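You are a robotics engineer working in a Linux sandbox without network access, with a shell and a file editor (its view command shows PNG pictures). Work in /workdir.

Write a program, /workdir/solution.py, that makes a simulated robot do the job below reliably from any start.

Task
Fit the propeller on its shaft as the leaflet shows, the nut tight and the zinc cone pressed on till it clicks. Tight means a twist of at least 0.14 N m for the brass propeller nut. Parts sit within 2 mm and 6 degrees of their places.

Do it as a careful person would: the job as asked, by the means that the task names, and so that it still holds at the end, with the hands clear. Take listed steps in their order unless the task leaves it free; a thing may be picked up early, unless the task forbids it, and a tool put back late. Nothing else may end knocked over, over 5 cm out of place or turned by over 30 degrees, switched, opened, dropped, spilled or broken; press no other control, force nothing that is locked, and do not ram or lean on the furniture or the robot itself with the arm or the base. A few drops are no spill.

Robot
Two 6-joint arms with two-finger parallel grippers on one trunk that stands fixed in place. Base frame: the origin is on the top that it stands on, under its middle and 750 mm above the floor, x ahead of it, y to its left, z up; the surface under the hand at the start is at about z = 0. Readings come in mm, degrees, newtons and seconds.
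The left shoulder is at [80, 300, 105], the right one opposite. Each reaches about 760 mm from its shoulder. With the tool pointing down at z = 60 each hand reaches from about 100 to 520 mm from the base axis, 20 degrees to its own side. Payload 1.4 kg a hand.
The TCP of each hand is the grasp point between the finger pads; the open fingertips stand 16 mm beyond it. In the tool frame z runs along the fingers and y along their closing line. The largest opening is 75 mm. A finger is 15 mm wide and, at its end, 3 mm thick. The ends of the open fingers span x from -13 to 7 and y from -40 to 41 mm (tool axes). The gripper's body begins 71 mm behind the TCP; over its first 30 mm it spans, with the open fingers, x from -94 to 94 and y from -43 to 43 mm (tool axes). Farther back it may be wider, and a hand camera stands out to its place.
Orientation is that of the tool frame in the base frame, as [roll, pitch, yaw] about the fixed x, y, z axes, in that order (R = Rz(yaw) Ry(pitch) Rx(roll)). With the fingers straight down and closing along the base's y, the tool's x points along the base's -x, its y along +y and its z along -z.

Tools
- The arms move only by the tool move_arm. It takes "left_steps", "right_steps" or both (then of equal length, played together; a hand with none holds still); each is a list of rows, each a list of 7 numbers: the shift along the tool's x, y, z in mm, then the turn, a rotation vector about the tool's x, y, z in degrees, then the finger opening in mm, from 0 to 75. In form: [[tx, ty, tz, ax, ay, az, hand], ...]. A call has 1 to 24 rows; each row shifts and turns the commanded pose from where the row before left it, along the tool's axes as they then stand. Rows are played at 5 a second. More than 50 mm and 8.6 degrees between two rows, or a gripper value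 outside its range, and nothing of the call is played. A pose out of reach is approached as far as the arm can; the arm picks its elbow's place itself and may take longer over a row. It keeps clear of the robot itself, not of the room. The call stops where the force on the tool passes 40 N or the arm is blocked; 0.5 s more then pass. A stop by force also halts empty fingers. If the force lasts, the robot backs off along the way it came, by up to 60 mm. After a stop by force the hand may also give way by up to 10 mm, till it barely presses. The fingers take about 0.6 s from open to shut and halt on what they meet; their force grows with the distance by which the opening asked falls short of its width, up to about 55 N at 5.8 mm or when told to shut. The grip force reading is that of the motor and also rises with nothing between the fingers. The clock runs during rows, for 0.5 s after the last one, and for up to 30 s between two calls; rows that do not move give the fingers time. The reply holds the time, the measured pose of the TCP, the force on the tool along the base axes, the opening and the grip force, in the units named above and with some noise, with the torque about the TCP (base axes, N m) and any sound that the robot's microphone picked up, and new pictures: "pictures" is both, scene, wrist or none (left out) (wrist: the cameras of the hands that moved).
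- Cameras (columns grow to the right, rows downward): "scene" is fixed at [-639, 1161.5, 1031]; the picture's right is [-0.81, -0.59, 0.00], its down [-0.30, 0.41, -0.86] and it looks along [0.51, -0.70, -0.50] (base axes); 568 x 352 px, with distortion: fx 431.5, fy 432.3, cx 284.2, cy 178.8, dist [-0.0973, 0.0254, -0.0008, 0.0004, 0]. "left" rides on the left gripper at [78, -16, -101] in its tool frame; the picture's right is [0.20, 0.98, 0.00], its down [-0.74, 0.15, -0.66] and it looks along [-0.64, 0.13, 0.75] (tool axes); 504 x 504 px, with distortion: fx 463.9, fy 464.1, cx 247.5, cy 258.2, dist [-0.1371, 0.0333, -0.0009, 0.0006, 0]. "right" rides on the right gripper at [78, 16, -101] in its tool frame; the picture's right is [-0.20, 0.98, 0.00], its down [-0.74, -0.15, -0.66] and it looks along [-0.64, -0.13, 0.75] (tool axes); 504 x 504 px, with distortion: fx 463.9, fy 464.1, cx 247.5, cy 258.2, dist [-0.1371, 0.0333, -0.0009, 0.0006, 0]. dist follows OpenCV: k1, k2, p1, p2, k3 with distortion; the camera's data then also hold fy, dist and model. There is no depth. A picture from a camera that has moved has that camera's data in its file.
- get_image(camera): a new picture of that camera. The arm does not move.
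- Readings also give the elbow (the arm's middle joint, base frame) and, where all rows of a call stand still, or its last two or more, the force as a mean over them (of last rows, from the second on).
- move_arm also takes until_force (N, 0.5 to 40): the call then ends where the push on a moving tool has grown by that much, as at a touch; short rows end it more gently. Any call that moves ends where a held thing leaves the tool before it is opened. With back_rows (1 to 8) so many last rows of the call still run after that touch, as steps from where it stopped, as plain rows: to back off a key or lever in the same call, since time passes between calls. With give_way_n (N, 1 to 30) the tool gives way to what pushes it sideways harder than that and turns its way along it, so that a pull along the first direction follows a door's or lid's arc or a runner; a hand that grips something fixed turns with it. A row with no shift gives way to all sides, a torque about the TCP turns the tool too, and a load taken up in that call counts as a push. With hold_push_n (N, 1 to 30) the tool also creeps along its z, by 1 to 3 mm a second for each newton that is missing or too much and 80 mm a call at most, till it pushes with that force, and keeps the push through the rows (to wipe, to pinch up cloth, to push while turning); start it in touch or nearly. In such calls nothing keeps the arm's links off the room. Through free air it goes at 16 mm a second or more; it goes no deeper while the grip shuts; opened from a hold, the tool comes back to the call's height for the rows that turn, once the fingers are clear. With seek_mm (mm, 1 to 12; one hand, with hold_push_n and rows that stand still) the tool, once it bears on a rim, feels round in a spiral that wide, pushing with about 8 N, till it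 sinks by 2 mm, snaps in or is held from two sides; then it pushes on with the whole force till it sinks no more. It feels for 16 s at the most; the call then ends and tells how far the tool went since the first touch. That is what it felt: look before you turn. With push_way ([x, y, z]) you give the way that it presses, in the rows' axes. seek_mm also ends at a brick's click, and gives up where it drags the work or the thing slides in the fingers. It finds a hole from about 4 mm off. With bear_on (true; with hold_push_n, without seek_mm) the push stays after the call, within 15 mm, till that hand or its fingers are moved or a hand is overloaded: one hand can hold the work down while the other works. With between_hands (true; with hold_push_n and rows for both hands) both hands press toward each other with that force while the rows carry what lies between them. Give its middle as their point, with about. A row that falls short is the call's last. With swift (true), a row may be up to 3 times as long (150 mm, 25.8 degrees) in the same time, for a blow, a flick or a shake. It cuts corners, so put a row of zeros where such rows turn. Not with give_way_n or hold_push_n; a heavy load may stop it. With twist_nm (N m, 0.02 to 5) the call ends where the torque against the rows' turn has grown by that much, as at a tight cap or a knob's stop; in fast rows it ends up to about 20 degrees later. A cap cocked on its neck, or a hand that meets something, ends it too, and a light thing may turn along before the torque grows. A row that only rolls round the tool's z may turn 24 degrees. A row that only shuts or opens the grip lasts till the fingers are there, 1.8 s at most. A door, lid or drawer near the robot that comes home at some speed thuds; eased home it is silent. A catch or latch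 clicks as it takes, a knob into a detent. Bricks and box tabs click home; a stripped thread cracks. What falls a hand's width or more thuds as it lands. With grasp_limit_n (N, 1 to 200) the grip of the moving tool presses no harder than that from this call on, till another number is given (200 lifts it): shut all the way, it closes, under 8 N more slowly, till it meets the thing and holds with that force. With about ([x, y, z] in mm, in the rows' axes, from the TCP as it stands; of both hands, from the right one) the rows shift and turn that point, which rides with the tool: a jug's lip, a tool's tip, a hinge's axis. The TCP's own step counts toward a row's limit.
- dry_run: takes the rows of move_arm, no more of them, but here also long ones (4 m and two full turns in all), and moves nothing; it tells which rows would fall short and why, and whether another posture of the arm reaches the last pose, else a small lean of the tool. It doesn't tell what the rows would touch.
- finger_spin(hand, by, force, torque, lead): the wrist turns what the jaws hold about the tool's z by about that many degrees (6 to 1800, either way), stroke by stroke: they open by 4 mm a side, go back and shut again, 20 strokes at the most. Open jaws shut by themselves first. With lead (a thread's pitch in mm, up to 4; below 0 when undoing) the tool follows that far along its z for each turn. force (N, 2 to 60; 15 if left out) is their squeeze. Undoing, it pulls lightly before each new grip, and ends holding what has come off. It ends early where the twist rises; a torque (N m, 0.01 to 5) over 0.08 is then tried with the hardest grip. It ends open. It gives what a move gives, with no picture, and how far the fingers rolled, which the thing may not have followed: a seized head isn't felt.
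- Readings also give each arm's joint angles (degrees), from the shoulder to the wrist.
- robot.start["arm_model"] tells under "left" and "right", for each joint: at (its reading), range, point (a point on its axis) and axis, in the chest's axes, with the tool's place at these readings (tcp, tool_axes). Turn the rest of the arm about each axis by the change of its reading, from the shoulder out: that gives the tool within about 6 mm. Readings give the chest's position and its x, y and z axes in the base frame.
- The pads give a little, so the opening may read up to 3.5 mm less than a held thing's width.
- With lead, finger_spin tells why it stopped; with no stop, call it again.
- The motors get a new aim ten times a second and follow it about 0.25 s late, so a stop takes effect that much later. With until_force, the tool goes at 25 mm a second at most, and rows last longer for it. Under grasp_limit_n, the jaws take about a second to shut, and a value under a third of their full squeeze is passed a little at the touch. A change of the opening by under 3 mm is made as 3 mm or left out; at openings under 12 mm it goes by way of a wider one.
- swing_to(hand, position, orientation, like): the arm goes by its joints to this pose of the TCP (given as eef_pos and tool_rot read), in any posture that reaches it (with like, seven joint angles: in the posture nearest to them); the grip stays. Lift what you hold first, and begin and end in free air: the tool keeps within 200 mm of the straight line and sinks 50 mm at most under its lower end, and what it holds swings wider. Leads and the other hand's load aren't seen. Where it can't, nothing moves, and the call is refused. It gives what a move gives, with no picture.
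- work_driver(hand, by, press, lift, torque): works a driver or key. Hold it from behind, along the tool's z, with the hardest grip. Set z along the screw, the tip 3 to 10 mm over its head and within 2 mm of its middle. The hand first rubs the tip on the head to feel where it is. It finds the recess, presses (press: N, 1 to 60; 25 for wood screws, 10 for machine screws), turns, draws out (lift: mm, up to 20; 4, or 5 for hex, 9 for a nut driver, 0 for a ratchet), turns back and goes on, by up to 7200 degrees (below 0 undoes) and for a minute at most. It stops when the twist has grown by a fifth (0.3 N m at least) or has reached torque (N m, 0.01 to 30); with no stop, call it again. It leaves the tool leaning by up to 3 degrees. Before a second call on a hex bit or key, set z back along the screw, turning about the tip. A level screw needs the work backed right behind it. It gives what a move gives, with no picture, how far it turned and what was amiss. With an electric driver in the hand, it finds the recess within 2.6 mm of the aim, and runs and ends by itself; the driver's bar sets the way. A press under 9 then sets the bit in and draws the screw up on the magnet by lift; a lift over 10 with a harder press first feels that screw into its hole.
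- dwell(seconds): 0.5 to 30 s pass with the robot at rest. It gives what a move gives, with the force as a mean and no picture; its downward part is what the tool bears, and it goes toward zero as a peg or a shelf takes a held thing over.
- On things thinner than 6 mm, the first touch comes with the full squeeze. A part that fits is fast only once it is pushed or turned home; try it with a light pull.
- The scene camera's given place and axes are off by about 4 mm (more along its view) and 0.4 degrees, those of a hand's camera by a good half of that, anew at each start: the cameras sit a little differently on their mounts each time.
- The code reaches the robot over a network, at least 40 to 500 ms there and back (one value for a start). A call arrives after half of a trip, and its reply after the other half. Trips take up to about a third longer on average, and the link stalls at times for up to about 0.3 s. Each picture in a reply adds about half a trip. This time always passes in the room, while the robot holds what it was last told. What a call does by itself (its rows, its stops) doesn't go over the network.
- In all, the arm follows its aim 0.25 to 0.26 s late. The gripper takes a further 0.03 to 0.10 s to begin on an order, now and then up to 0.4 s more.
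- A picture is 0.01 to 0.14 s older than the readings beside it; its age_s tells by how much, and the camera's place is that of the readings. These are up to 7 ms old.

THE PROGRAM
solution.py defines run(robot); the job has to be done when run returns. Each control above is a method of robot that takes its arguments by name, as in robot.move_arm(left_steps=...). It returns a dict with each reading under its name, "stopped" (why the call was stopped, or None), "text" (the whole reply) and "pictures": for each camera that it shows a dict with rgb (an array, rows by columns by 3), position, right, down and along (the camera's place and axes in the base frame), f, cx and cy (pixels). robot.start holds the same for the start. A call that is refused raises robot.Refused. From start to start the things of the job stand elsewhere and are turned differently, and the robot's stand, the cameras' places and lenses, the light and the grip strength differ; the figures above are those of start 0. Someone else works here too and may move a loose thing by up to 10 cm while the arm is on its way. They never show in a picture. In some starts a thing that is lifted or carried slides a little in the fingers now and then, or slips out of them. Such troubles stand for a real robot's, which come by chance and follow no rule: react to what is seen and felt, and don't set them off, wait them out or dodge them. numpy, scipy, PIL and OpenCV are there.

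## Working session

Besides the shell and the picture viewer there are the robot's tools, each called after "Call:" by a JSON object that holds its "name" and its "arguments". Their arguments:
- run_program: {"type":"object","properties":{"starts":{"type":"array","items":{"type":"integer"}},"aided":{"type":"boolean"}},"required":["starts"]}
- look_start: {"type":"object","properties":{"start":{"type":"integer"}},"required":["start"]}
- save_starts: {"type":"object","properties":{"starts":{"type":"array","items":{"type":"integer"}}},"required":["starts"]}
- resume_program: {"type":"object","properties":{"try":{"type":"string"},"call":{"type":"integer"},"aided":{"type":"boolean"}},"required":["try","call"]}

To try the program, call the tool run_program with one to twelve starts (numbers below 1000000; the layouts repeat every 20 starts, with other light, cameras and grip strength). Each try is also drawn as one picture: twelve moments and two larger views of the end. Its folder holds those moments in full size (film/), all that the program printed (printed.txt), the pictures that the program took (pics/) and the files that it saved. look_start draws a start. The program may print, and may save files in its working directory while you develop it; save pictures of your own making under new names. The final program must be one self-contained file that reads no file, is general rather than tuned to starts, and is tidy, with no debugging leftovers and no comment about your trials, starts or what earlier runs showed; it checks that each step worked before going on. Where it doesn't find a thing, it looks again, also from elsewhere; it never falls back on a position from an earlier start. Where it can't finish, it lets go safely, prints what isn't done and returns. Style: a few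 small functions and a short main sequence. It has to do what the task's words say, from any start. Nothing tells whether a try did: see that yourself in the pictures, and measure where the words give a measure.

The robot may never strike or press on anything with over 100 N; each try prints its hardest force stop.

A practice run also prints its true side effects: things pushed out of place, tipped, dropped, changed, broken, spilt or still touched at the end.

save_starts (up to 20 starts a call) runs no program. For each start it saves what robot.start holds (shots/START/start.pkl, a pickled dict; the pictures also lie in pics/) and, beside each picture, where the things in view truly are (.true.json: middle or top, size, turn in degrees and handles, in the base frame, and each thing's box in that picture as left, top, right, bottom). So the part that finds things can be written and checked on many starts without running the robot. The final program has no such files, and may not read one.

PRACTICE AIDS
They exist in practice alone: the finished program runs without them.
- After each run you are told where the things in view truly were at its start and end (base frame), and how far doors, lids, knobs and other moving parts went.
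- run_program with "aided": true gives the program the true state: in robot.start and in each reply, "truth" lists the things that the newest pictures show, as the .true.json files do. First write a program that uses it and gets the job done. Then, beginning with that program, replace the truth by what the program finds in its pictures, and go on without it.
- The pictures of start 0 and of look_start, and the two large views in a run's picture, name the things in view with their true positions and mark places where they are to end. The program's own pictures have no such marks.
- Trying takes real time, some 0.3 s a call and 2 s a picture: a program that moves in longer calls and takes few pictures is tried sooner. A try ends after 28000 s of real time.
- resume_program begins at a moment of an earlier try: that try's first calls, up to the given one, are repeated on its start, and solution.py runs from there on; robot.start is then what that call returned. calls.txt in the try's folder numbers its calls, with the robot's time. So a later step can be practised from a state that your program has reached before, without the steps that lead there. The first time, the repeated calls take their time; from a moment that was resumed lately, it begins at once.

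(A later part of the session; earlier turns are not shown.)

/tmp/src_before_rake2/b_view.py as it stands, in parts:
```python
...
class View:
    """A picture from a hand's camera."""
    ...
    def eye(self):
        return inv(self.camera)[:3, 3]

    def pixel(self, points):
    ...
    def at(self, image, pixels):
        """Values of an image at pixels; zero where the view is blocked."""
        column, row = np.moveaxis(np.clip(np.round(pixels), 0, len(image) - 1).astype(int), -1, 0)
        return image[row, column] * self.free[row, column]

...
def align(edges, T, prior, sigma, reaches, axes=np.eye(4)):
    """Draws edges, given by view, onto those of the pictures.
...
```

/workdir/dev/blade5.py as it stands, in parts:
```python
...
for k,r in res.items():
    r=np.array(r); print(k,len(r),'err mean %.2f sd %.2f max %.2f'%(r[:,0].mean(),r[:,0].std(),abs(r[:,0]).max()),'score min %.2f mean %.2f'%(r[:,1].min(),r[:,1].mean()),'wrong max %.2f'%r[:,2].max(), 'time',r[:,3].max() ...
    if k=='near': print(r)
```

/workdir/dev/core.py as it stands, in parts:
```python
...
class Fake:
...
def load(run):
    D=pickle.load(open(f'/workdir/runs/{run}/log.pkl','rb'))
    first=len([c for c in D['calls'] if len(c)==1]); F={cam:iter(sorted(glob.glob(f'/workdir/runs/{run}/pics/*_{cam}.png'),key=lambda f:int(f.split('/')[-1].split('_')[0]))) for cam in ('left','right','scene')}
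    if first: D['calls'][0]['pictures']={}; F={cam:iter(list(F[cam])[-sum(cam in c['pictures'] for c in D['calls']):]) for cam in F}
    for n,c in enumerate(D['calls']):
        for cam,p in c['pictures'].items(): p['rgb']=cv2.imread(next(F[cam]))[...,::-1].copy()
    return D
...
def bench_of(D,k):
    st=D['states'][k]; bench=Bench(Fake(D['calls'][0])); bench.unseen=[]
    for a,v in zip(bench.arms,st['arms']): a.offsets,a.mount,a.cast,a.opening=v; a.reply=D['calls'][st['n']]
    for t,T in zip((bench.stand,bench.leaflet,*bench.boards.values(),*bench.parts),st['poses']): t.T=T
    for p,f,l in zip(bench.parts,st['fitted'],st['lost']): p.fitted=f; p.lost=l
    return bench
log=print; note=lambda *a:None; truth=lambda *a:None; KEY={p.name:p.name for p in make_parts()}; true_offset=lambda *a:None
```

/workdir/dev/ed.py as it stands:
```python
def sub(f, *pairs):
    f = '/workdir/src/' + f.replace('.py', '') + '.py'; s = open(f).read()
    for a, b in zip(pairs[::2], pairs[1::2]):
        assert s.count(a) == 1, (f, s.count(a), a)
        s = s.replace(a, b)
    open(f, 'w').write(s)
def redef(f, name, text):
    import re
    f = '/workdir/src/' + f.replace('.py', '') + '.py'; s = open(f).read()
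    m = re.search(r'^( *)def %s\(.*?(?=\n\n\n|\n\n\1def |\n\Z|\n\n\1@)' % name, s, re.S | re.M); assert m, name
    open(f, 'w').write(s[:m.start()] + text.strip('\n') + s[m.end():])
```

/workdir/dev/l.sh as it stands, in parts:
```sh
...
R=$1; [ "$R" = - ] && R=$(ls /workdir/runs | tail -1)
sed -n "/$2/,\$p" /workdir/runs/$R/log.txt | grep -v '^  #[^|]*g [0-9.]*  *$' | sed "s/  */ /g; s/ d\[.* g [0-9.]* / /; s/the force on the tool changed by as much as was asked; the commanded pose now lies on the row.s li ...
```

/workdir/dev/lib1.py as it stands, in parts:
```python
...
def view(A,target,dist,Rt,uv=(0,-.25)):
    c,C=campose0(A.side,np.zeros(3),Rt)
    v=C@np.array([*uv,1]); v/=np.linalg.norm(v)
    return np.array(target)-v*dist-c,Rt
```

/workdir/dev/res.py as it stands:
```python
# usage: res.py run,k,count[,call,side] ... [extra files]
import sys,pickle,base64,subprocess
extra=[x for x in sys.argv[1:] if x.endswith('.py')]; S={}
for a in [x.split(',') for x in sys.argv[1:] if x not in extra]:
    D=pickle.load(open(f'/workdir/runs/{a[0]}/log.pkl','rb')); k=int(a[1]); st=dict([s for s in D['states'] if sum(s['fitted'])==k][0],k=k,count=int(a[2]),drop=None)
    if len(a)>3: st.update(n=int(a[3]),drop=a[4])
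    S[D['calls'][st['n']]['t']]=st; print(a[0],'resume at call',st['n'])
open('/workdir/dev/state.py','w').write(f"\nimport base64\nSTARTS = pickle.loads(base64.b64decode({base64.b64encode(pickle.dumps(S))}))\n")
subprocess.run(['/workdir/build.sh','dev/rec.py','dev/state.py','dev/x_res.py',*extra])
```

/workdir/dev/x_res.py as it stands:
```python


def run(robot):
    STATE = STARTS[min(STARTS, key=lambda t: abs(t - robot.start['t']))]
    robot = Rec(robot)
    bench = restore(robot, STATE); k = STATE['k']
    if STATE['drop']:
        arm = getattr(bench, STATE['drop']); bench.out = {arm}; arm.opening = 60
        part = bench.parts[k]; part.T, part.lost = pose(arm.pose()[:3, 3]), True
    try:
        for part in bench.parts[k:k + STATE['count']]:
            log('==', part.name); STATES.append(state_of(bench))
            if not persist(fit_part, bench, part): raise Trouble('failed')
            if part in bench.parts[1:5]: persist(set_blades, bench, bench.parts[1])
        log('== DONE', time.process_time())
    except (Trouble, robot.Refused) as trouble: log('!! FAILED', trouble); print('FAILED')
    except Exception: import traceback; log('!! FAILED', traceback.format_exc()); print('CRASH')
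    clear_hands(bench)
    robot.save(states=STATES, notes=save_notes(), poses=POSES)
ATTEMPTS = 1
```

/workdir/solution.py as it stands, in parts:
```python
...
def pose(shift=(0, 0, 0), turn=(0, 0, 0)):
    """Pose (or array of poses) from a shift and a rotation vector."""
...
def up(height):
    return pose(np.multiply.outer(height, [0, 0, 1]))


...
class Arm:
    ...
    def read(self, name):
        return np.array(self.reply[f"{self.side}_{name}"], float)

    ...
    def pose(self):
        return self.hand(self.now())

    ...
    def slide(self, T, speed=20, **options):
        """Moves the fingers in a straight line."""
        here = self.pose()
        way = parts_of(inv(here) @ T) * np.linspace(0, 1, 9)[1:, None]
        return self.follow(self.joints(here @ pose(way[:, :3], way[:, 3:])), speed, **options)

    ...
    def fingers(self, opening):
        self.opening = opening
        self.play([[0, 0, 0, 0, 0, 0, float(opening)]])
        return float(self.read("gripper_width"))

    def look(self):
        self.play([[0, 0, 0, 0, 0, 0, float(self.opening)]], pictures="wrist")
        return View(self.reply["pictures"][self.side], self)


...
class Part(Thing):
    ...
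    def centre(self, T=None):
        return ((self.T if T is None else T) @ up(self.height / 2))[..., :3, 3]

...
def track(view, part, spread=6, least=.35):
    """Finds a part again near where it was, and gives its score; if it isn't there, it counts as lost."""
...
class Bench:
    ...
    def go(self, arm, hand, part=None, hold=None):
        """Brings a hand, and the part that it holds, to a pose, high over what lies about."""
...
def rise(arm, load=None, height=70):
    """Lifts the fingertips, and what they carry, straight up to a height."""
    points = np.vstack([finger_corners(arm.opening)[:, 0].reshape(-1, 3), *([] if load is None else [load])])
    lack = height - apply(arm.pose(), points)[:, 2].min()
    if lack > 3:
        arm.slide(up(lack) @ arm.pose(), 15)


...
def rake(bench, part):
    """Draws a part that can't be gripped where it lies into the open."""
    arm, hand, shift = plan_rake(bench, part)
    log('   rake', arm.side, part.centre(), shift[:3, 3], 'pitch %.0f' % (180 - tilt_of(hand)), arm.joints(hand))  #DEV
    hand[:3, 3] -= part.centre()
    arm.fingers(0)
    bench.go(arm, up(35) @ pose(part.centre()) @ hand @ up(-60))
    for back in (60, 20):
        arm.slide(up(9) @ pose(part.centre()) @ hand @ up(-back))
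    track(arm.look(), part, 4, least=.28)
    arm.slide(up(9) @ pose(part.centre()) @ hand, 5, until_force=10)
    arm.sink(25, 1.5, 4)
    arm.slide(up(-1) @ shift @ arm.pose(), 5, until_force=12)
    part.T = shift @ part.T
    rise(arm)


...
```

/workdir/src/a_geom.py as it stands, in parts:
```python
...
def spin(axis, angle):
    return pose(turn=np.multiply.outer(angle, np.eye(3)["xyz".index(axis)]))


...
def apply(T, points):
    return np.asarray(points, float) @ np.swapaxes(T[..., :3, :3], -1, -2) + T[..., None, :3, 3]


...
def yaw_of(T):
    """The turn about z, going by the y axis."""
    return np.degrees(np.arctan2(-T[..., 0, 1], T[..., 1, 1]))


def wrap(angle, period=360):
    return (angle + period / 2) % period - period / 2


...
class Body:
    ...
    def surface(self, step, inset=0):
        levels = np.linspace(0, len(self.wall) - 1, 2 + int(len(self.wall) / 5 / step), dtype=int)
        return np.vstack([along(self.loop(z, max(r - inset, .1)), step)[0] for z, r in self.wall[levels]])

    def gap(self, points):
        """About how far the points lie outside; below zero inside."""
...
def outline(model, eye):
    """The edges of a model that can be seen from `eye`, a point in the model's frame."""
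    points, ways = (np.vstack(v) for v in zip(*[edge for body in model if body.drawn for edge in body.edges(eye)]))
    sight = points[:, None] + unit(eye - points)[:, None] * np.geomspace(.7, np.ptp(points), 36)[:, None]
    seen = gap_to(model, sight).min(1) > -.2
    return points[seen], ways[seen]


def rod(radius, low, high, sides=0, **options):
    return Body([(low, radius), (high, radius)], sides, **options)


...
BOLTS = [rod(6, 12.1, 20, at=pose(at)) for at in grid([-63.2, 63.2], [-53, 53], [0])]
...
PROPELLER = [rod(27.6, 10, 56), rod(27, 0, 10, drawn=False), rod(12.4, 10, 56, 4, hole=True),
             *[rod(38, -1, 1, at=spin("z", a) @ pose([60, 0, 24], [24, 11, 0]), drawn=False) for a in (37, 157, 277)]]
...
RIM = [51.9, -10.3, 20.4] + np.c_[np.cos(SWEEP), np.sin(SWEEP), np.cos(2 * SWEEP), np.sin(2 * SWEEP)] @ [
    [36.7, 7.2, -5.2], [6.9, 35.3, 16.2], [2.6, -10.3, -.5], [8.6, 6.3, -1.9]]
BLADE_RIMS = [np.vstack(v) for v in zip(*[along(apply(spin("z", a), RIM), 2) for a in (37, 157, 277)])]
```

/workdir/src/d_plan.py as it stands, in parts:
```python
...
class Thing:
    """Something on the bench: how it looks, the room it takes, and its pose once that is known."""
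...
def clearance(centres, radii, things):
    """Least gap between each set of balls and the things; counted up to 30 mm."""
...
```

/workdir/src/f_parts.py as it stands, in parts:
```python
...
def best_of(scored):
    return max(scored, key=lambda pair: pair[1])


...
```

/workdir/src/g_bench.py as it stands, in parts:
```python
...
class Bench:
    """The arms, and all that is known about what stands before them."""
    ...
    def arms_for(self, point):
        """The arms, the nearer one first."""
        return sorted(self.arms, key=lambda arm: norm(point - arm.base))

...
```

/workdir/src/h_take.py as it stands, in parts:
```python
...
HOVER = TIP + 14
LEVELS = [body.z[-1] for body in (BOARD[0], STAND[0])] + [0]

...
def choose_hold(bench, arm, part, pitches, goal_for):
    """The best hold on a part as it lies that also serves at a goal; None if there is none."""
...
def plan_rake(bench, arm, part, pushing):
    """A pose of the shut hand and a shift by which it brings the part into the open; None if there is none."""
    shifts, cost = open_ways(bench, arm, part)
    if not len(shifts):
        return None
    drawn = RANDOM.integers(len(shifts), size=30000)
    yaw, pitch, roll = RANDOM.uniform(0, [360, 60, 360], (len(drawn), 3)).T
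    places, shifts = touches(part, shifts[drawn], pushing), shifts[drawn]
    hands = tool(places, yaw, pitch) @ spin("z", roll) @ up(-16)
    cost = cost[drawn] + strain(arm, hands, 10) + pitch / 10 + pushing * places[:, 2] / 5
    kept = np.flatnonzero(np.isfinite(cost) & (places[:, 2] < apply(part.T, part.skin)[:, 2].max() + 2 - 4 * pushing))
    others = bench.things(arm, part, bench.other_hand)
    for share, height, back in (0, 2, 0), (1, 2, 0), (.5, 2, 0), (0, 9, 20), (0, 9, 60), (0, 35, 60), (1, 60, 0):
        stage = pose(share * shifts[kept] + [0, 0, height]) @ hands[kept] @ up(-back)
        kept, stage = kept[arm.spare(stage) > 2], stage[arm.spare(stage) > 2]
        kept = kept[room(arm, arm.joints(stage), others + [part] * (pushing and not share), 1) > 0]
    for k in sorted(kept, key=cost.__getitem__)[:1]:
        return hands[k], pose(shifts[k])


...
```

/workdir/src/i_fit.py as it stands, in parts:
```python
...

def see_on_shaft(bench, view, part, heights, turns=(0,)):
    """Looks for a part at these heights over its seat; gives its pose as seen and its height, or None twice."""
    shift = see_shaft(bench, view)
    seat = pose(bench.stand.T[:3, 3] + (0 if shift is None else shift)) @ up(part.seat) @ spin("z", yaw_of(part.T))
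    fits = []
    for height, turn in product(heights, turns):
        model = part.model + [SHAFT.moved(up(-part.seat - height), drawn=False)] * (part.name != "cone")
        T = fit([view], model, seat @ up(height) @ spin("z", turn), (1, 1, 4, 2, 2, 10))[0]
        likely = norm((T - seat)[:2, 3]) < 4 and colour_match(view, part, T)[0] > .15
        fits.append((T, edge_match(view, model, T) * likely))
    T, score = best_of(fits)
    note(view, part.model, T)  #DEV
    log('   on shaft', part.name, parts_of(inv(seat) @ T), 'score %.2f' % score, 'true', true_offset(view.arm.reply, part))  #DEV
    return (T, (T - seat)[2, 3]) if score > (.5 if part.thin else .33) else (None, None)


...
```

```bash
cd /workdir; python3 - <<'E'
exec(open('/workdir/dev/ed.py').read())
sub('h_take','''    for share, height, back in (0, 2, 0), (1, 2, 0), (.5, 2, 0), (0, 9, 20), (0, 9, 60), (0, 35, 60), (1, 60, 0):
''','''    for (height, back), share in [*product([(2, 0)], (0, 1, .5)), *product(WAY_IN[:-1], (0, 1))]:
''','''    bench.go(arm, up(35) @ pose(part.centre()) @ hand @ up(-60))
    for back in (60, 20):
        arm.slide(up(9) @ pose(part.centre()) @ hand @ up(-back))
    track(arm.look(), part, 4, least=.28)
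    arm.slide(up(9) @ pose(part.centre()) @ hand, 5, until_force=10)
''','''    way_in = [up(height) @ plan[0] @ up(-back) for height, back in WAY_IN]
    bench.go(arm, way_in[0])
    for stage in way_in[1:-1]:
        arm.slide(stage)
    track(arm.look(), part, 4, least=.28)
    arm.slide(up(9) @ pose(part.centre()) @ hand, 5, until_force=10)
''','''    part.T = shift @ part.T
    rise(arm)
''','''    part.T, end = shift @ part.T, arm.pose()
    for height, back in WAY_IN[::-1]:
        arm.slide(up(height) @ end @ up(-back))
''','LEVELS = [','''WAY_IN = [(35, 60), (9, 60), (9, 20), (9, 0)]  # Stages of a low approach: height, and distance back along the fingers.
LEVELS = [''')
E
python3 dev/rk.py; python3 dev/res.py 053_start149,5,1,242,right; sed -i 's/^ATTEMPTS = 1$/ATTEMPTS = 3/' solution.py dev/x_res.py
```

```text
054_start149 nut [ 270.43 -117.42    9.77] from stand [55.34 86.87  9.77] tilt 90
   True right 4.4s (array([ -5.21, -19.45,   0.  ]), array([12.94, 48.3 ,  0.  ]), 19, array([ 20.61,  14.87, 119.41,  50.64, -15.19,  49.52]))
   True left 2.2s (array([ 0.  , 22.76, 12.1 ]), array([ -0., -70.,   0.]), 39, array([-44.2 ,  43.68,  78.25,  51.61,  40.35, -29.01]))
   False right 4.3s (array([ 2.9 , -1.47, 21.53]), array([ 45.  , -77.94,   0.  ]), 9, array([ 30.25,  15.37, 109.52,  57.99,  -4.97,  47.54]))
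   False left 2.2s (array([ 1.69, -4.31, 21.53]), array([45.  , 77.94,  0.  ]), 34, array([-48.34,  46.03,  68.66,  55.47,  34.26, -27.72]))
038_start5 spacer [199.42  -4.87  15.02] from stand [-44.12  40.48  15.02] tilt 0
   True right 3.5s None
   True left 3.2s None
   False right 3.4s None
   False left 3.0s None
041_start8 nut [471.24 104.82   5.09] from stand [128.26  84.53   5.09] tilt 0
   True left 0.9s None
   True right 0.3s None
   False left 2.5s (array([-2.39, -1.08, 10.99]), array([ 0., 50.,  0.]), 34, array([-15.63,  19.05, 117.93,  12.01,  11.72, -84.46]))
   False right 0.8s None
042_start4 sleeve [283.59 -79.92  18.03] from stand [-101.11   48.71   18.03] tilt 79
   True right 4.2s (array([40.39, 10.82, 12.1 ]), array([-86.93, -23.29,   0.  ]), 22, array([ 25.22,  19.35, 112.01,  45.33, -22.65,  94.9 ]))
   True left 2.8s (array([-33.4 ,  19.28,   9.  ]), array([ 25.98, -15.  ,   0.  ]), 20, array([-74.7 ,  35.08,  86.16,  55.07, -22.17,  45.27]))
   False right 5.7s (array([-10.09,  -9.19,  41.38]), array([-86.93, -23.29,   0.  ]), 0, array([ 55.75,   9.05, 110.26,  57.52,  -0.73, -80.33]))
   False left 2.0s (array([-2.14, -3.39, 41.38]), array([-48.3 , -12.94,   0.  ]), 17, array([-66.79,  37.41,  71.4 ,  60.36, -15.7 ,  19.74]))
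043_start3 spacer [359.44 -32.53  16.67] from stand [-29.59  67.11  16.67] tilt 0
   True right 3.2s None
   True left 2.5s None
   False right 2.6s (array([ 0.13, -0.05, 20.37]), array([-45.  , -77.94,   0.  ]), 56, array([ 23.17,  19.31, 124.29,  -2.  , -45.89,  31.49]))
   False left 2.0s None
1719 solution.py
053_start149 resume at call 242
```

Call:
{"name": "resume_program", "arguments": {"try": "052_start149", "call": 242, "aided": true}}

```text
start 149: the program ran to its end; ended at 945 s after 359 calls; force stops 0; side effects: none; picture: runs/055_start149/film.png
truly, at the start (base frame, mm): propeller shaft stand middle [173.0, -76.0, 80.0], turned -79.0 degrees; brass thrust washer middle [365.0, -406.0, 14.0], turned -141.0 degrees; white propeller middle [280.0, 164.0, 37.0], turned -91.0 degrees; orange drive sleeve middle [399.0, -326.0, 36.0], turned 104.0 degrees; steel spacer middle [332.0, -338.0, 13.0], turned 23.0 degrees; dark lock washer middle [242.0, -257.0, 18.0], turned -91.0 degrees; brass propeller nut middle [390.0, -204.0, 13.0], turned -41.0 degrees; zinc nose cone middle [309.0, -485.0, 14.0], turned -61.0 degrees; hardware board middle [271.0, -327.0, 11.0], turned -91.0 degrees; propeller board middle [276.0, 173.0, 11.0], turned -91.0 degrees; propeller leaflet middle [535.0, -75.0, 133.0], turned -90.0 degrees
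truly, at the end (base frame, mm): propeller shaft stand middle [173.0, -76.0, 80.0], turned -79.0 degrees; white propeller middle [168.0, -85.0, 87.0], turned -82.0 degrees; orange drive sleeve middle [173.0, -76.0, 97.0], turned -173.0 degrees; brass propeller nut middle [173.0, -76.0, 140.0], turned 169.0 degrees; zinc nose cone middle [309.0, -485.0, 14.0], turned -61.0 degrees; hardware board middle [271.0, -327.0, 11.0], turned -91.0 degrees; propeller board middle [276.0, 173.0, 11.0], turned -91.0 degrees; used spark plug middle [210.0, -745.0, 45.0], turned -180.0 degrees; used spark plug middle [174.0, -745.0, 45.0], turned -180.0 degrees; spark plug block middle [174.0, -745.0, 15.0], turned -180.0 degrees; propeller leaflet middle [535.0, -75.0, 133.0], turned -90.0 degrees
nut: the nut could not be taken well
```

```bash
cd /workdir; grep -v "'pictures'" runs/055_start149/log.txt | grep -v '^  #[^|]*g [0-9.]*  *$' | sed 's/ -> / /; s/{} //; s/  */ /g; s/stopped in row/STOP/; s/ (.* hand): the force on the tool.*/ F/' | grep -v "cost inf" | sed '/aim nut/q' | cut -c1-170
```

```text
== nut
 found nut [ 270.5 -118.1 9.6] tilt 89 score 0.54
 track nut [ 268.3 -117.4 11. ] tilt 90 score 0.70
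 examine nut [ 269.8 -116.3 9.9] tilt 90 score 0.66 [(0.66, 91), (0.66, 90), (0.66, 89)] true [([271.0, -113.0, 13.0], 90)]
 rake right push [ 269.8 -116.3 9.9] [ 6.3 -23.4 -9.9] [-7.8 29. 0. ] pitch 14 [ 23.8 19.1 112. 56.9 -7.6 52. ]
 track nut [ 264.1 -114.5 13.9] tilt 91 score 0.51
 #255 t409.9 r n10 d[-2.7 0.6 13.8 -0. -0. 0. ] w0 {'until_force': 4} [279.8, -136.4, 15.2] F [0.3, -0.8, 0.9] M [0.01, -0.01, -0.02] w 0.0 g 40.9 STOP 7 F
 track nut [ 269. -100.7 8.2] tilt 90 score 0.59
 examine nut [ 269. -101.7 8.3] tilt 91 score 0.61 [(0.61, 91), (0.61, 89), (0.61, 89)] true [([268.0, -96.0, 13.0], 90)]
 rake right draw [ 269. -101.7 8.3] [ 3.1 -0.4 11.8] [ 60.6 -35. 0. ] pitch 19 [ 27.6 11.9 116.3 47.9 -16.1 40.2]
 track nut [262. -98.5 11.6] tilt 90 score 0.67
 #271 t439.0 r n17 d[-3.6 -6.3 24. -0. 0. -0. ] w0 {'until_force': 4} [272.7, -96.2, 40.0] F [-0.7, -0.4, 0.9] M [0.05, 0.0, -0.01] w 0.0 g 38.3 STOP 6 F
 track nut [ 307.5 -119.2 5.6] tilt 90 score 0.02
 found nut [ 278.9 -107.5 11.4] tilt 91 score 0.62
 examine nut [ 279.2 -104.5 8.8] tilt 90 score 0.59 [(0.59, 90), (0.59, 90), (0.59, 90)] true [([281.0, -102.0, 13.0], 90)]
 rake right push [ 279.2 -104.5 8.8] [ 0. 20.7 -8.8] [ -0. -90. 0.] pitch 17 [ 30. 21.6 109.1 52.2 -13.5 54.9]
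 track nut [ 274.7 -104.5 12.2] tilt 86 score 0.45
 #287 t471.0 r n10 d[-3.2 -1.2 13.6 0. 0. -0. ] w0 {'until_force': 4} [282.6, -82.0, 15.5] F [0.4, -0.7, 1.5] M [0.0, -0.01, -0.01] w 0.0 g 42.0 STOP 7 F
 track nut [ 274.1 -184.4 9.4] tilt 90 score 0.60
 examine nut [ 274. -184. 8.9] tilt 90 score 0.61 [(0.6, 90), (0.6, 90), (0.6, 90)] true [([276.0, -179.0, 13.0], 90)]
 rake right draw [ 274. -184. 8.9] [-0. -1.1 11.8] [ 48.3 -12.9 0. ] pitch 1 [ 23.8 5.8 119.1 53.6 1.8 31.9]
 track nut [ 270.4 -181.9 10.5] tilt 91 score 0.45
 #303 t504.6 r n17 d[ 0.6 0.7 25.1 -0. -0. 0. ] w0 {'until_force': 4} [279.0, -181.6, 40.6] F [1.4, 0.3, 2.2] M [-0.01, -0.01, 0.01] w 0.0 g 41.5 STOP 5 F
 track nut [ 297.8 -190.5 0.5] tilt 87 score 0.17
 found nut [ 283.3 -192.1 10.6] tilt 90 score 0.64
 examine nut [ 285.1 -193. 9.5] tilt 89 score 0.62 [(0.61, 91), (0.61, 91), (0.61, 89)] true [([287.0, -187.0, 13.0], 90)]
 rake right push [ 285.1 -193. 9.5] [-24.6 0. -9.5] [50. 0. 0.] pitch 5 [ 13.9 -3.5 135.1 47.6 -2.2 85.6]
 track nut [ 282.1 -187.8 11.2] tilt 91 score 0.69
 #319 t537.2 r n10 d[-0.5 -0.1 14.1 -0. -0. 0. ] w0 {'until_force': 4} [265.1, -190.7, 14.5] F [-0.5, -0.2, 1.6] M [0.04, -0.01, 0.03] w 0.0 g 38.4 STOP 9 F
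 track nut [ 320.4 -190.8 14.6] tilt 89 score 0.16
 found nut [ 321. -191.5 9.8] tilt 90 score 0.64
 examine nut [ 322.1 -192.6 9.2] tilt 89 score 0.71 [(0.71, 91), (0.71, 89), (0.71, 89)] true [([324.0, -186.0, 13.0], 90)]
 plan nut rest_for 23 cost 10.9 ('pitch 85', array([0., 0., 0.]), array([ 23.1, 21.9, 103.5, 57.8, 2. , 4.6]))
 track nut [ 318.5 -191.4 10.7] tilt 91 score 0.70
 track nut [ 317.7 -189.9 12. ] tilt 91 score 0.61
 at grasp, miss [-0.7 0.1 -2.4]
 in hand nut [-1. -0.8 0.1 -0.6 -0.1 0.4] score 0.76
 put down nut [ 281. -342.8 21.4] tilt 44
!! TROUBLE the nut could not be taken well
 track nut [ 279.4 -343.9 11.5] tilt 1 score 0.65
 plan nut seat_for 48 cost 2.2 ('pitch 25', array([0., 0., 0.]), array([-12.2, -20.3, 144.9, 30.2, -4.6, -12.4]))
 track nut [ 279.8 -342. 11. ] tilt 1 score 0.79
 track nut [ 279.6 -340.8 11.4] tilt 1 score 0.77
 at grasp, miss [-0.3 -1.6 0.2]
 in hand nut [ 1. 1.3 -0.7 0. -0.1 -0. ] score 0.73
 in hand nut [ 0.2 -0. 0.4 0.1 -0.8 0.2] score 0.78
 shaft [-0.2 -0.8 -0.7] score 0.49
 aim nut [ -0.5 -0.6 174.9] yaw 70 true [ -1. 0. 174.] tilt 0 yaw 71.0
```

```bash
cd /workdir; nproc; free -g | head -2; cat > dev/mc.py <<'E'
import os; os.environ['OMP_NUM_THREADS']=os.environ['OPENBLAS_NUM_THREADS']='1'
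exec(open('/workdir/dev/core.py').read()); log=lambda *a:None
from multiprocessing import Pool
RUNS=sorted(r.split('/')[-1] for p in ('044','045','048') for r in glob.glob(f'/workdir/runs/{p}_*'))
def make(run):
    D=pickle.load(open(f'/workdir/runs/{run}/log.pkl','rb')); st=D['states'][5]
    b=Bench(Fake(int(run.split('start')[1]))); b.unseen=[]
    for a,v in zip(b.arms,st['arms']): a.offsets,a.mount,a.cast,a.opening=v
    for t,T in zip((b.stand,b.leaflet,*b.boards.values(),*b.parts),st['poses']): t.T=T
    for p,f in zip(b.parts,st['fitted']): p.fitted=f
    b.parts[1].T=pose(b.stand.T[:3,3])@up(59)@spin('z',yaw_of(b.stand.T)+90); b.parts[6].T=None
    return b
def case(i):
    rng=np.random.default_rng(i); b=make(RUNS[i%len(RUNS)]); part=b.parts[rng.choice([3,4,5])]
    if part is not b.parts[5]: b.parts[5].T=None
    part.fitted=False; b.loose=lambda:[part]
    while True:
        r,a=rng.uniform(55,140),rng.uniform(0,360); xy=apply(b.stand.T@spin('z',a),[[r,0,0]])[0]
        for z in (0,9,12.1):
            part.T=pose(xy+[0,0,z])@spin('z',rng.uniform(0,60)); P=apply(part.T,part.skin)
            raw=[Thing('',t.model+(BOLTS if t is b.stand else []),T=t.T) for t in (b.stand,*b.boards.values())]+b.robot_parts+[b.leaflet]
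            if clearance(P+[0,0,.3],0,raw)>0 and (z==0 or clearance((xy+[0,0,z-1])[None],0,raw)<0): break
        else: continue
        break
    out=[]
    for true in (0,1):
        if true: b.parts[1].solid=[rod(28,0,56),*[rod(41,-3.5,2.5,at=spin('z',a)@pose([59,-1,23],[21,10,0])) for a in (37,157,277)]]
        res='none'
        for (g,p),arm in product([(seat_for,np.arange(20,part.steepest+1,5)),(rest_for,np.arange(-175,181,5))],b.arms_for(part.centre())):
            if choose_hold(b,arm,part,p,g) is not None: res='grip'; break
        else:
            for pushing,arm in product((False,True),b.arms_for(part.centre())):
                if plan_rake(b,arm,part,pushing): res='rake'; break
        out.append(res)
    return i,part.name,round(r),z,out
if __name__=='__main__':
    with Pool(int(sys.argv[1])) as p:
        R=[]
        for x in p.imap_unordered(case,range(int(sys.argv[2]))): R.append(x)
    from collections import Counter
    for lo,hi in ((55,70),(70,90),(90,110),(110,141)):
        print(lo,hi,[dict(Counter(x[4][k] for x in R if lo<=x[2]<hi)) for k in (0,1)])
E
time timeout 560 python3 dev/mc.py $(nproc) 60
```

```text
2
               total        used        free      shared  buff/cache   available
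Mem:               3           0           3           0           0           3
55 70 [{'rake': 4, 'none': 6}, {'grip': 1, 'rake': 5, 'none': 4}]
70 90 [{'rake': 3, 'none': 7}, {'rake': 4, 'none': 3, 'grip': 3}]
90 110 [{'grip': 2, 'rake': 2, 'none': 3}, {'rake': 3, 'grip': 3, 'none': 1}]
110 141 [{'grip': 28, 'rake': 5}, {'grip': 30, 'rake': 3}]
real	4m10.134s
user	6m47.091s
sys	1m9.281s
```

```bash
cd /workdir; python3 - <<'E'
s=open('dev/mc.py').read()
s=s.replace("rng.uniform(55,140)","rng.uniform(55,110)")
s=s.replace("""    for true in (0,1):
        if true: b.parts[1].solid=""","""    T0=b.parts[1].T; ang=wrap(np.degrees(np.arctan2(*apply(inv(T0),[part.centre()])[0,1::-1]))-97,120)
    for d in (0,ang,ang-20,ang+20):
        b.parts[1].T=T0@spin('z',d)
        if 1: b.parts[1].solid=""")
s=s.replace("        out.append(res)\n","        out.append(res)\n        if res!='none': break\n")
s=s.replace("return i,part.name,round(r),z,out","return i,part.name,round(r),z,out,round(ang),np.round(part.centre()[:2]),np.round(b.stand.T[:2,3])")
s=s[:s.index("    from collections")]+"""    from collections import Counter
    print(Counter(tuple(x[4]) for x in R))
    for x in sorted(R,key=lambda x:x[0]):
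        if x[4][0]=='none': print(x)
"""
open('dev/mc2.py','w').write(s)
E
time timeout 570 python3 dev/mc2.py 2 45
```

```text
Counter({('grip',): 22, ('rake',): 15, ('none', 'rake'): 4, ('none', 'none', 'none', 'none'): 1, ('none', 'none', 'none', 'grip'): 1, ('none', 'grip'): 1, ('none', 'none', 'none', 'rake'): 1})
(9, 'lock washer', 59, 12.1, ['none', 'none', 'none', 'none'], 55, array([164., -19.]), array([176., -76.]))
(20, 'nut', 60, 12.1, ['none', 'rake'], 48, array([207., 108.]), array([222.,  50.]))
(31, 'lock washer', 59, 12.1, ['none', 'rake'], 55, array([314.,  99.]), array([333., 155.]))
(36, 'lock washer', 77, 12.1, ['none', 'none', 'none', 'grip'], 15, array([126., 160.]), array([180., 105.]))
(39, 'nut', 63, 12.1, ['none', 'none', 'none', 'rake'], 15, array([112., -79.]), array([176., -76.]))
(41, 'lock washer', 83, 12.1, ['none', 'grip'], 30, array([367.,  38.]), array([297.,  81.]))
(43, 'lock washer', 57, 12.1, ['none', 'rake'], -60, array([374.,  68.]), array([326.,  36.]))
(44, 'nut', 64, 12.1, ['none', 'rake'], 55, array([246., -99.]), array([202., -53.]))
real	3m2.578s
user	5m0.014s
sys	0m51.280s
```

```bash
cd /workdir; cat > dev/blade6.py <<'E'
exec(open('/workdir/dev/core.py').read())
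t=np.radians(np.arange(-140,111,5))
def f(x):
    P=apply(inv(pose(x[:3],[x[3],x[4],0])),RIM); return np.r_[np.hypot(P[:,0],P[:,1])-x[5],P[:,2]]
s=least_squares(f,[60,0,24,24,11,38]); print(s.x, np.abs(s.fun).max())
for b in (rod(38,-1,1,at=pose([60,0,24],[24,11,0])), rod(39,-1.5,1.5,at=pose([59,-2,22.5],[23,8,0]))): print(b.gap(RIM).max(), RIM[:,2].min(), RIM[:,2].max(), b.surface(3)[:,2].max(), b.surface(3)[:,2].min())
rng=np.random.default_rng(0); res={}
def see(view,T0):
    fits=[]
    for T in T0@spin("z", np.arange(-55, 61, 5)):
        shown = view.at(view.free, view.pixel(apply(T, BLADE_RIMS[0]))) > 0
        edges = [np.vstack([rims[shown], hub]) for rims, hub in zip(BLADE_RIMS, view.outline(PROPELLER[:1], T))]
        fits.append(align({view: edges}, T, T, (4, 4, 2, .5, .5, 6), (12, 8, 5, 3, 2))[:2])
    T,s=best_of(fits); return T,s,max(sc for U,sc in fits if abs(wrap(yaw_of(U)-yaw_of(T),120))>4)
for run in sorted(sum([glob.glob(f'/workdir/runs/{p}_*') for p in ('044','045','048','050','053')],[])):
    run=run.split('/')[-1]; D=load(run)
    sy=[t['yaw'] for c in D['calls'] for t in c.get('truth',[]) if 'shaft stand' in t['name']][-1]; nut=0
    for n,side,fn,name,T in D['poses']:
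        names=['','propeller','sleeve','spacer','lock washer','nut']
        if fn=='see_on_shaft' and name in names:
            c=D['calls'][n]; tp=[t for t in c.get('truth',[]) if 'white prop' in t['name']]
            if not tp or side not in c['pictures']: continue
            nut+=name=='nut'
            if nut>1: continue
            bench=bench_of(D,names.index(name)+1); part=bench.parts[names.index(name)]
            if abs(T[2,3]-part.seat)>4+10*nut: continue
            arm=bench.left if side=='left' else bench.right; arm.reply=c; v=View(c['pictures'][side],arm)
            y=yaw_of(bench.stand.T)+180*(abs(wrap(yaw_of(bench.stand.T)-sy))>90)+tp[0]['yaw']-sy+90
            P=bench.parts[1]; near=norm(v.eye()-P.T[:3,3])<230; t=time.time()
            U,s,w=see(v,pose(P.T[:3,3])@spin('z',y+rng.uniform(-12,12)*(1 if near else 4)))
            res.setdefault('near' if near else 'far',[]).append((wrap(yaw_of(U)-y),s,w,time.time()-t,norm((U-T)[:2,3]),norm((P.T-T)[:2,3]),U[2,3]))
for k,r in res.items():
    r=np.array(r); print(k,len(r),'err mean %.2f sd %.2f max %.2f'%(r[:,0].mean(),r[:,0].std(),abs(r[:,0]).max()),'score min %.2f mean %.2f'%(r[:,1].min(),r[:,1].mean()),'wrong max %.2f'%r[:,2].max(),'margin',(r[:,1]-r[:,2]).min(), 'time %.1f'%r[:,3].max(),'xy',r[:,4].mean().round(2),r[:,4].max().round(2),'prior',r[:,5].max().round(1),'z',r[:,6].min().round(1),r[:,6].max().round(1))
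E
python3 dev/blade6.py
```

```text
[55.79 -0.04 21.19 22.49  4.45 40.8 ] 6.465930972582818
10.005060663085125 4.630771442699169 39.00584388198911 41.70671960120891 6.293280398790191
6.634527596392637 4.630771442699169 39.00584388198911 39.85460839416155 5.1453916058375375
far 90 err mean 0.06 sd 0.43 max 0.94 score min 0.51 mean 0.60 wrong max 0.38 margin 0.2278559951835315 time 0.3 xy 0.62 1.69 prior 3.3 z 56.6 59.8
near 21 err mean 0.08 sd 0.52 max 1.00 score min 0.44 mean 0.52 wrong max 0.43 margin 0.09665649016144934 time 0.3 xy 0.2 0.51 prior 3.6 z 58.1 59.1
```

```bash
cd /workdir && ls && wc -l src/* && cat final.sh build.sh && cat src/j_job.py
```

```text
__pycache__
build.sh
dev
final.sh
pics
runs
shots
solution.py
src
start0
  200 src/a_geom.py
  213 src/b_view.py
  144 src/c_arm.py
   92 src/d_plan.py
   69 src/e_find.py
  121 src/f_parts.py
  182 src/g_bench.py
  281 src/h_take.py
  280 src/i_fit.py
   64 src/j_job.py
 1646 total
#!/bin/bash
cd /workdir; cat src/[a-y]_*.py | grep -v '#DEV$' > solution.py; python3 -m py_compile solution.py && wc -l solution.py
#!/bin/bash
# usage: build.sh extra files
cd /workdir; cat src/[a-y]_*.py "$@" > solution.py; python3 -m py_compile solution.py && wc -l solution.py


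# ---------------------------------------------------------------- the job

ATTEMPTS = 10


def fit_part(bench, part):
    """Puts a part on the shaft, unless it is there already, and sees that it is down."""
    if not is_down(bench, part):
        put_on(bench, part)
        if not is_down(bench, part):
            raise Trouble("it is not down on its seat")
    if part.name == "nut":
        tighten(bench, part)
    part.T[2, 3], part.fitted = part.seat, True


def persist(step, bench, part):
    """Does a step; after trouble, lets go and begins it anew from how things stand. False if it never works."""
    for attempt in range(ATTEMPTS):
        try:
            if attempt:
                make_safe(bench, part)
            step(bench, part)
            return True
        except Trouble as trouble:
            print(f"{part.name}: {trouble}")
            log('!! TROUBLE', trouble)  #DEV
    return False


def clear_hands(bench):
    """Lets go of what is still held and draws the hands back, as far as that can be done."""
    for _ in range(3):
        try:
            for part in bench.loose()[:1]:
                make_safe(bench, part)
            for arm in list(bench.out):
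                bench.park(arm)
            return
        except Trouble as trouble:
            print(f"clearing the hands: {trouble}")


def run(robot):
    robot = Rec(robot)  #DEV
    bench = Bench(robot)
    try:
        survey(bench)
        for part in bench.parts:
            log('==', part.name)  #DEV
            STATES.append(state_of(bench))  #DEV
            if not persist(fit_part, bench, part):
                raise Trouble(f"the {part.name} could not be fitted")
            if part in bench.parts[1:5] and not persist(set_blades, bench, bench.parts[1]):
                print("Not done: the blades are not turned as on the leaflet.")
        import resource; log('== DONE', time.process_time(), resource.getrusage(0).ru_maxrss // 1024, 'MB')  #DEV
    except Trouble as trouble:
        print(f"Stopped: {trouble}. Not fitted: {', '.join(part.name for part in bench.loose())}.")
        log('!! FAILED', trouble)  #DEV
    except Exception: import traceback; log('!! FAILED', traceback.format_exc()); print('CRASH')  #DEV
    clear_hands(bench)
    robot.save(states=STATES, notes=save_notes(), poses=POSES)  #DEV
```

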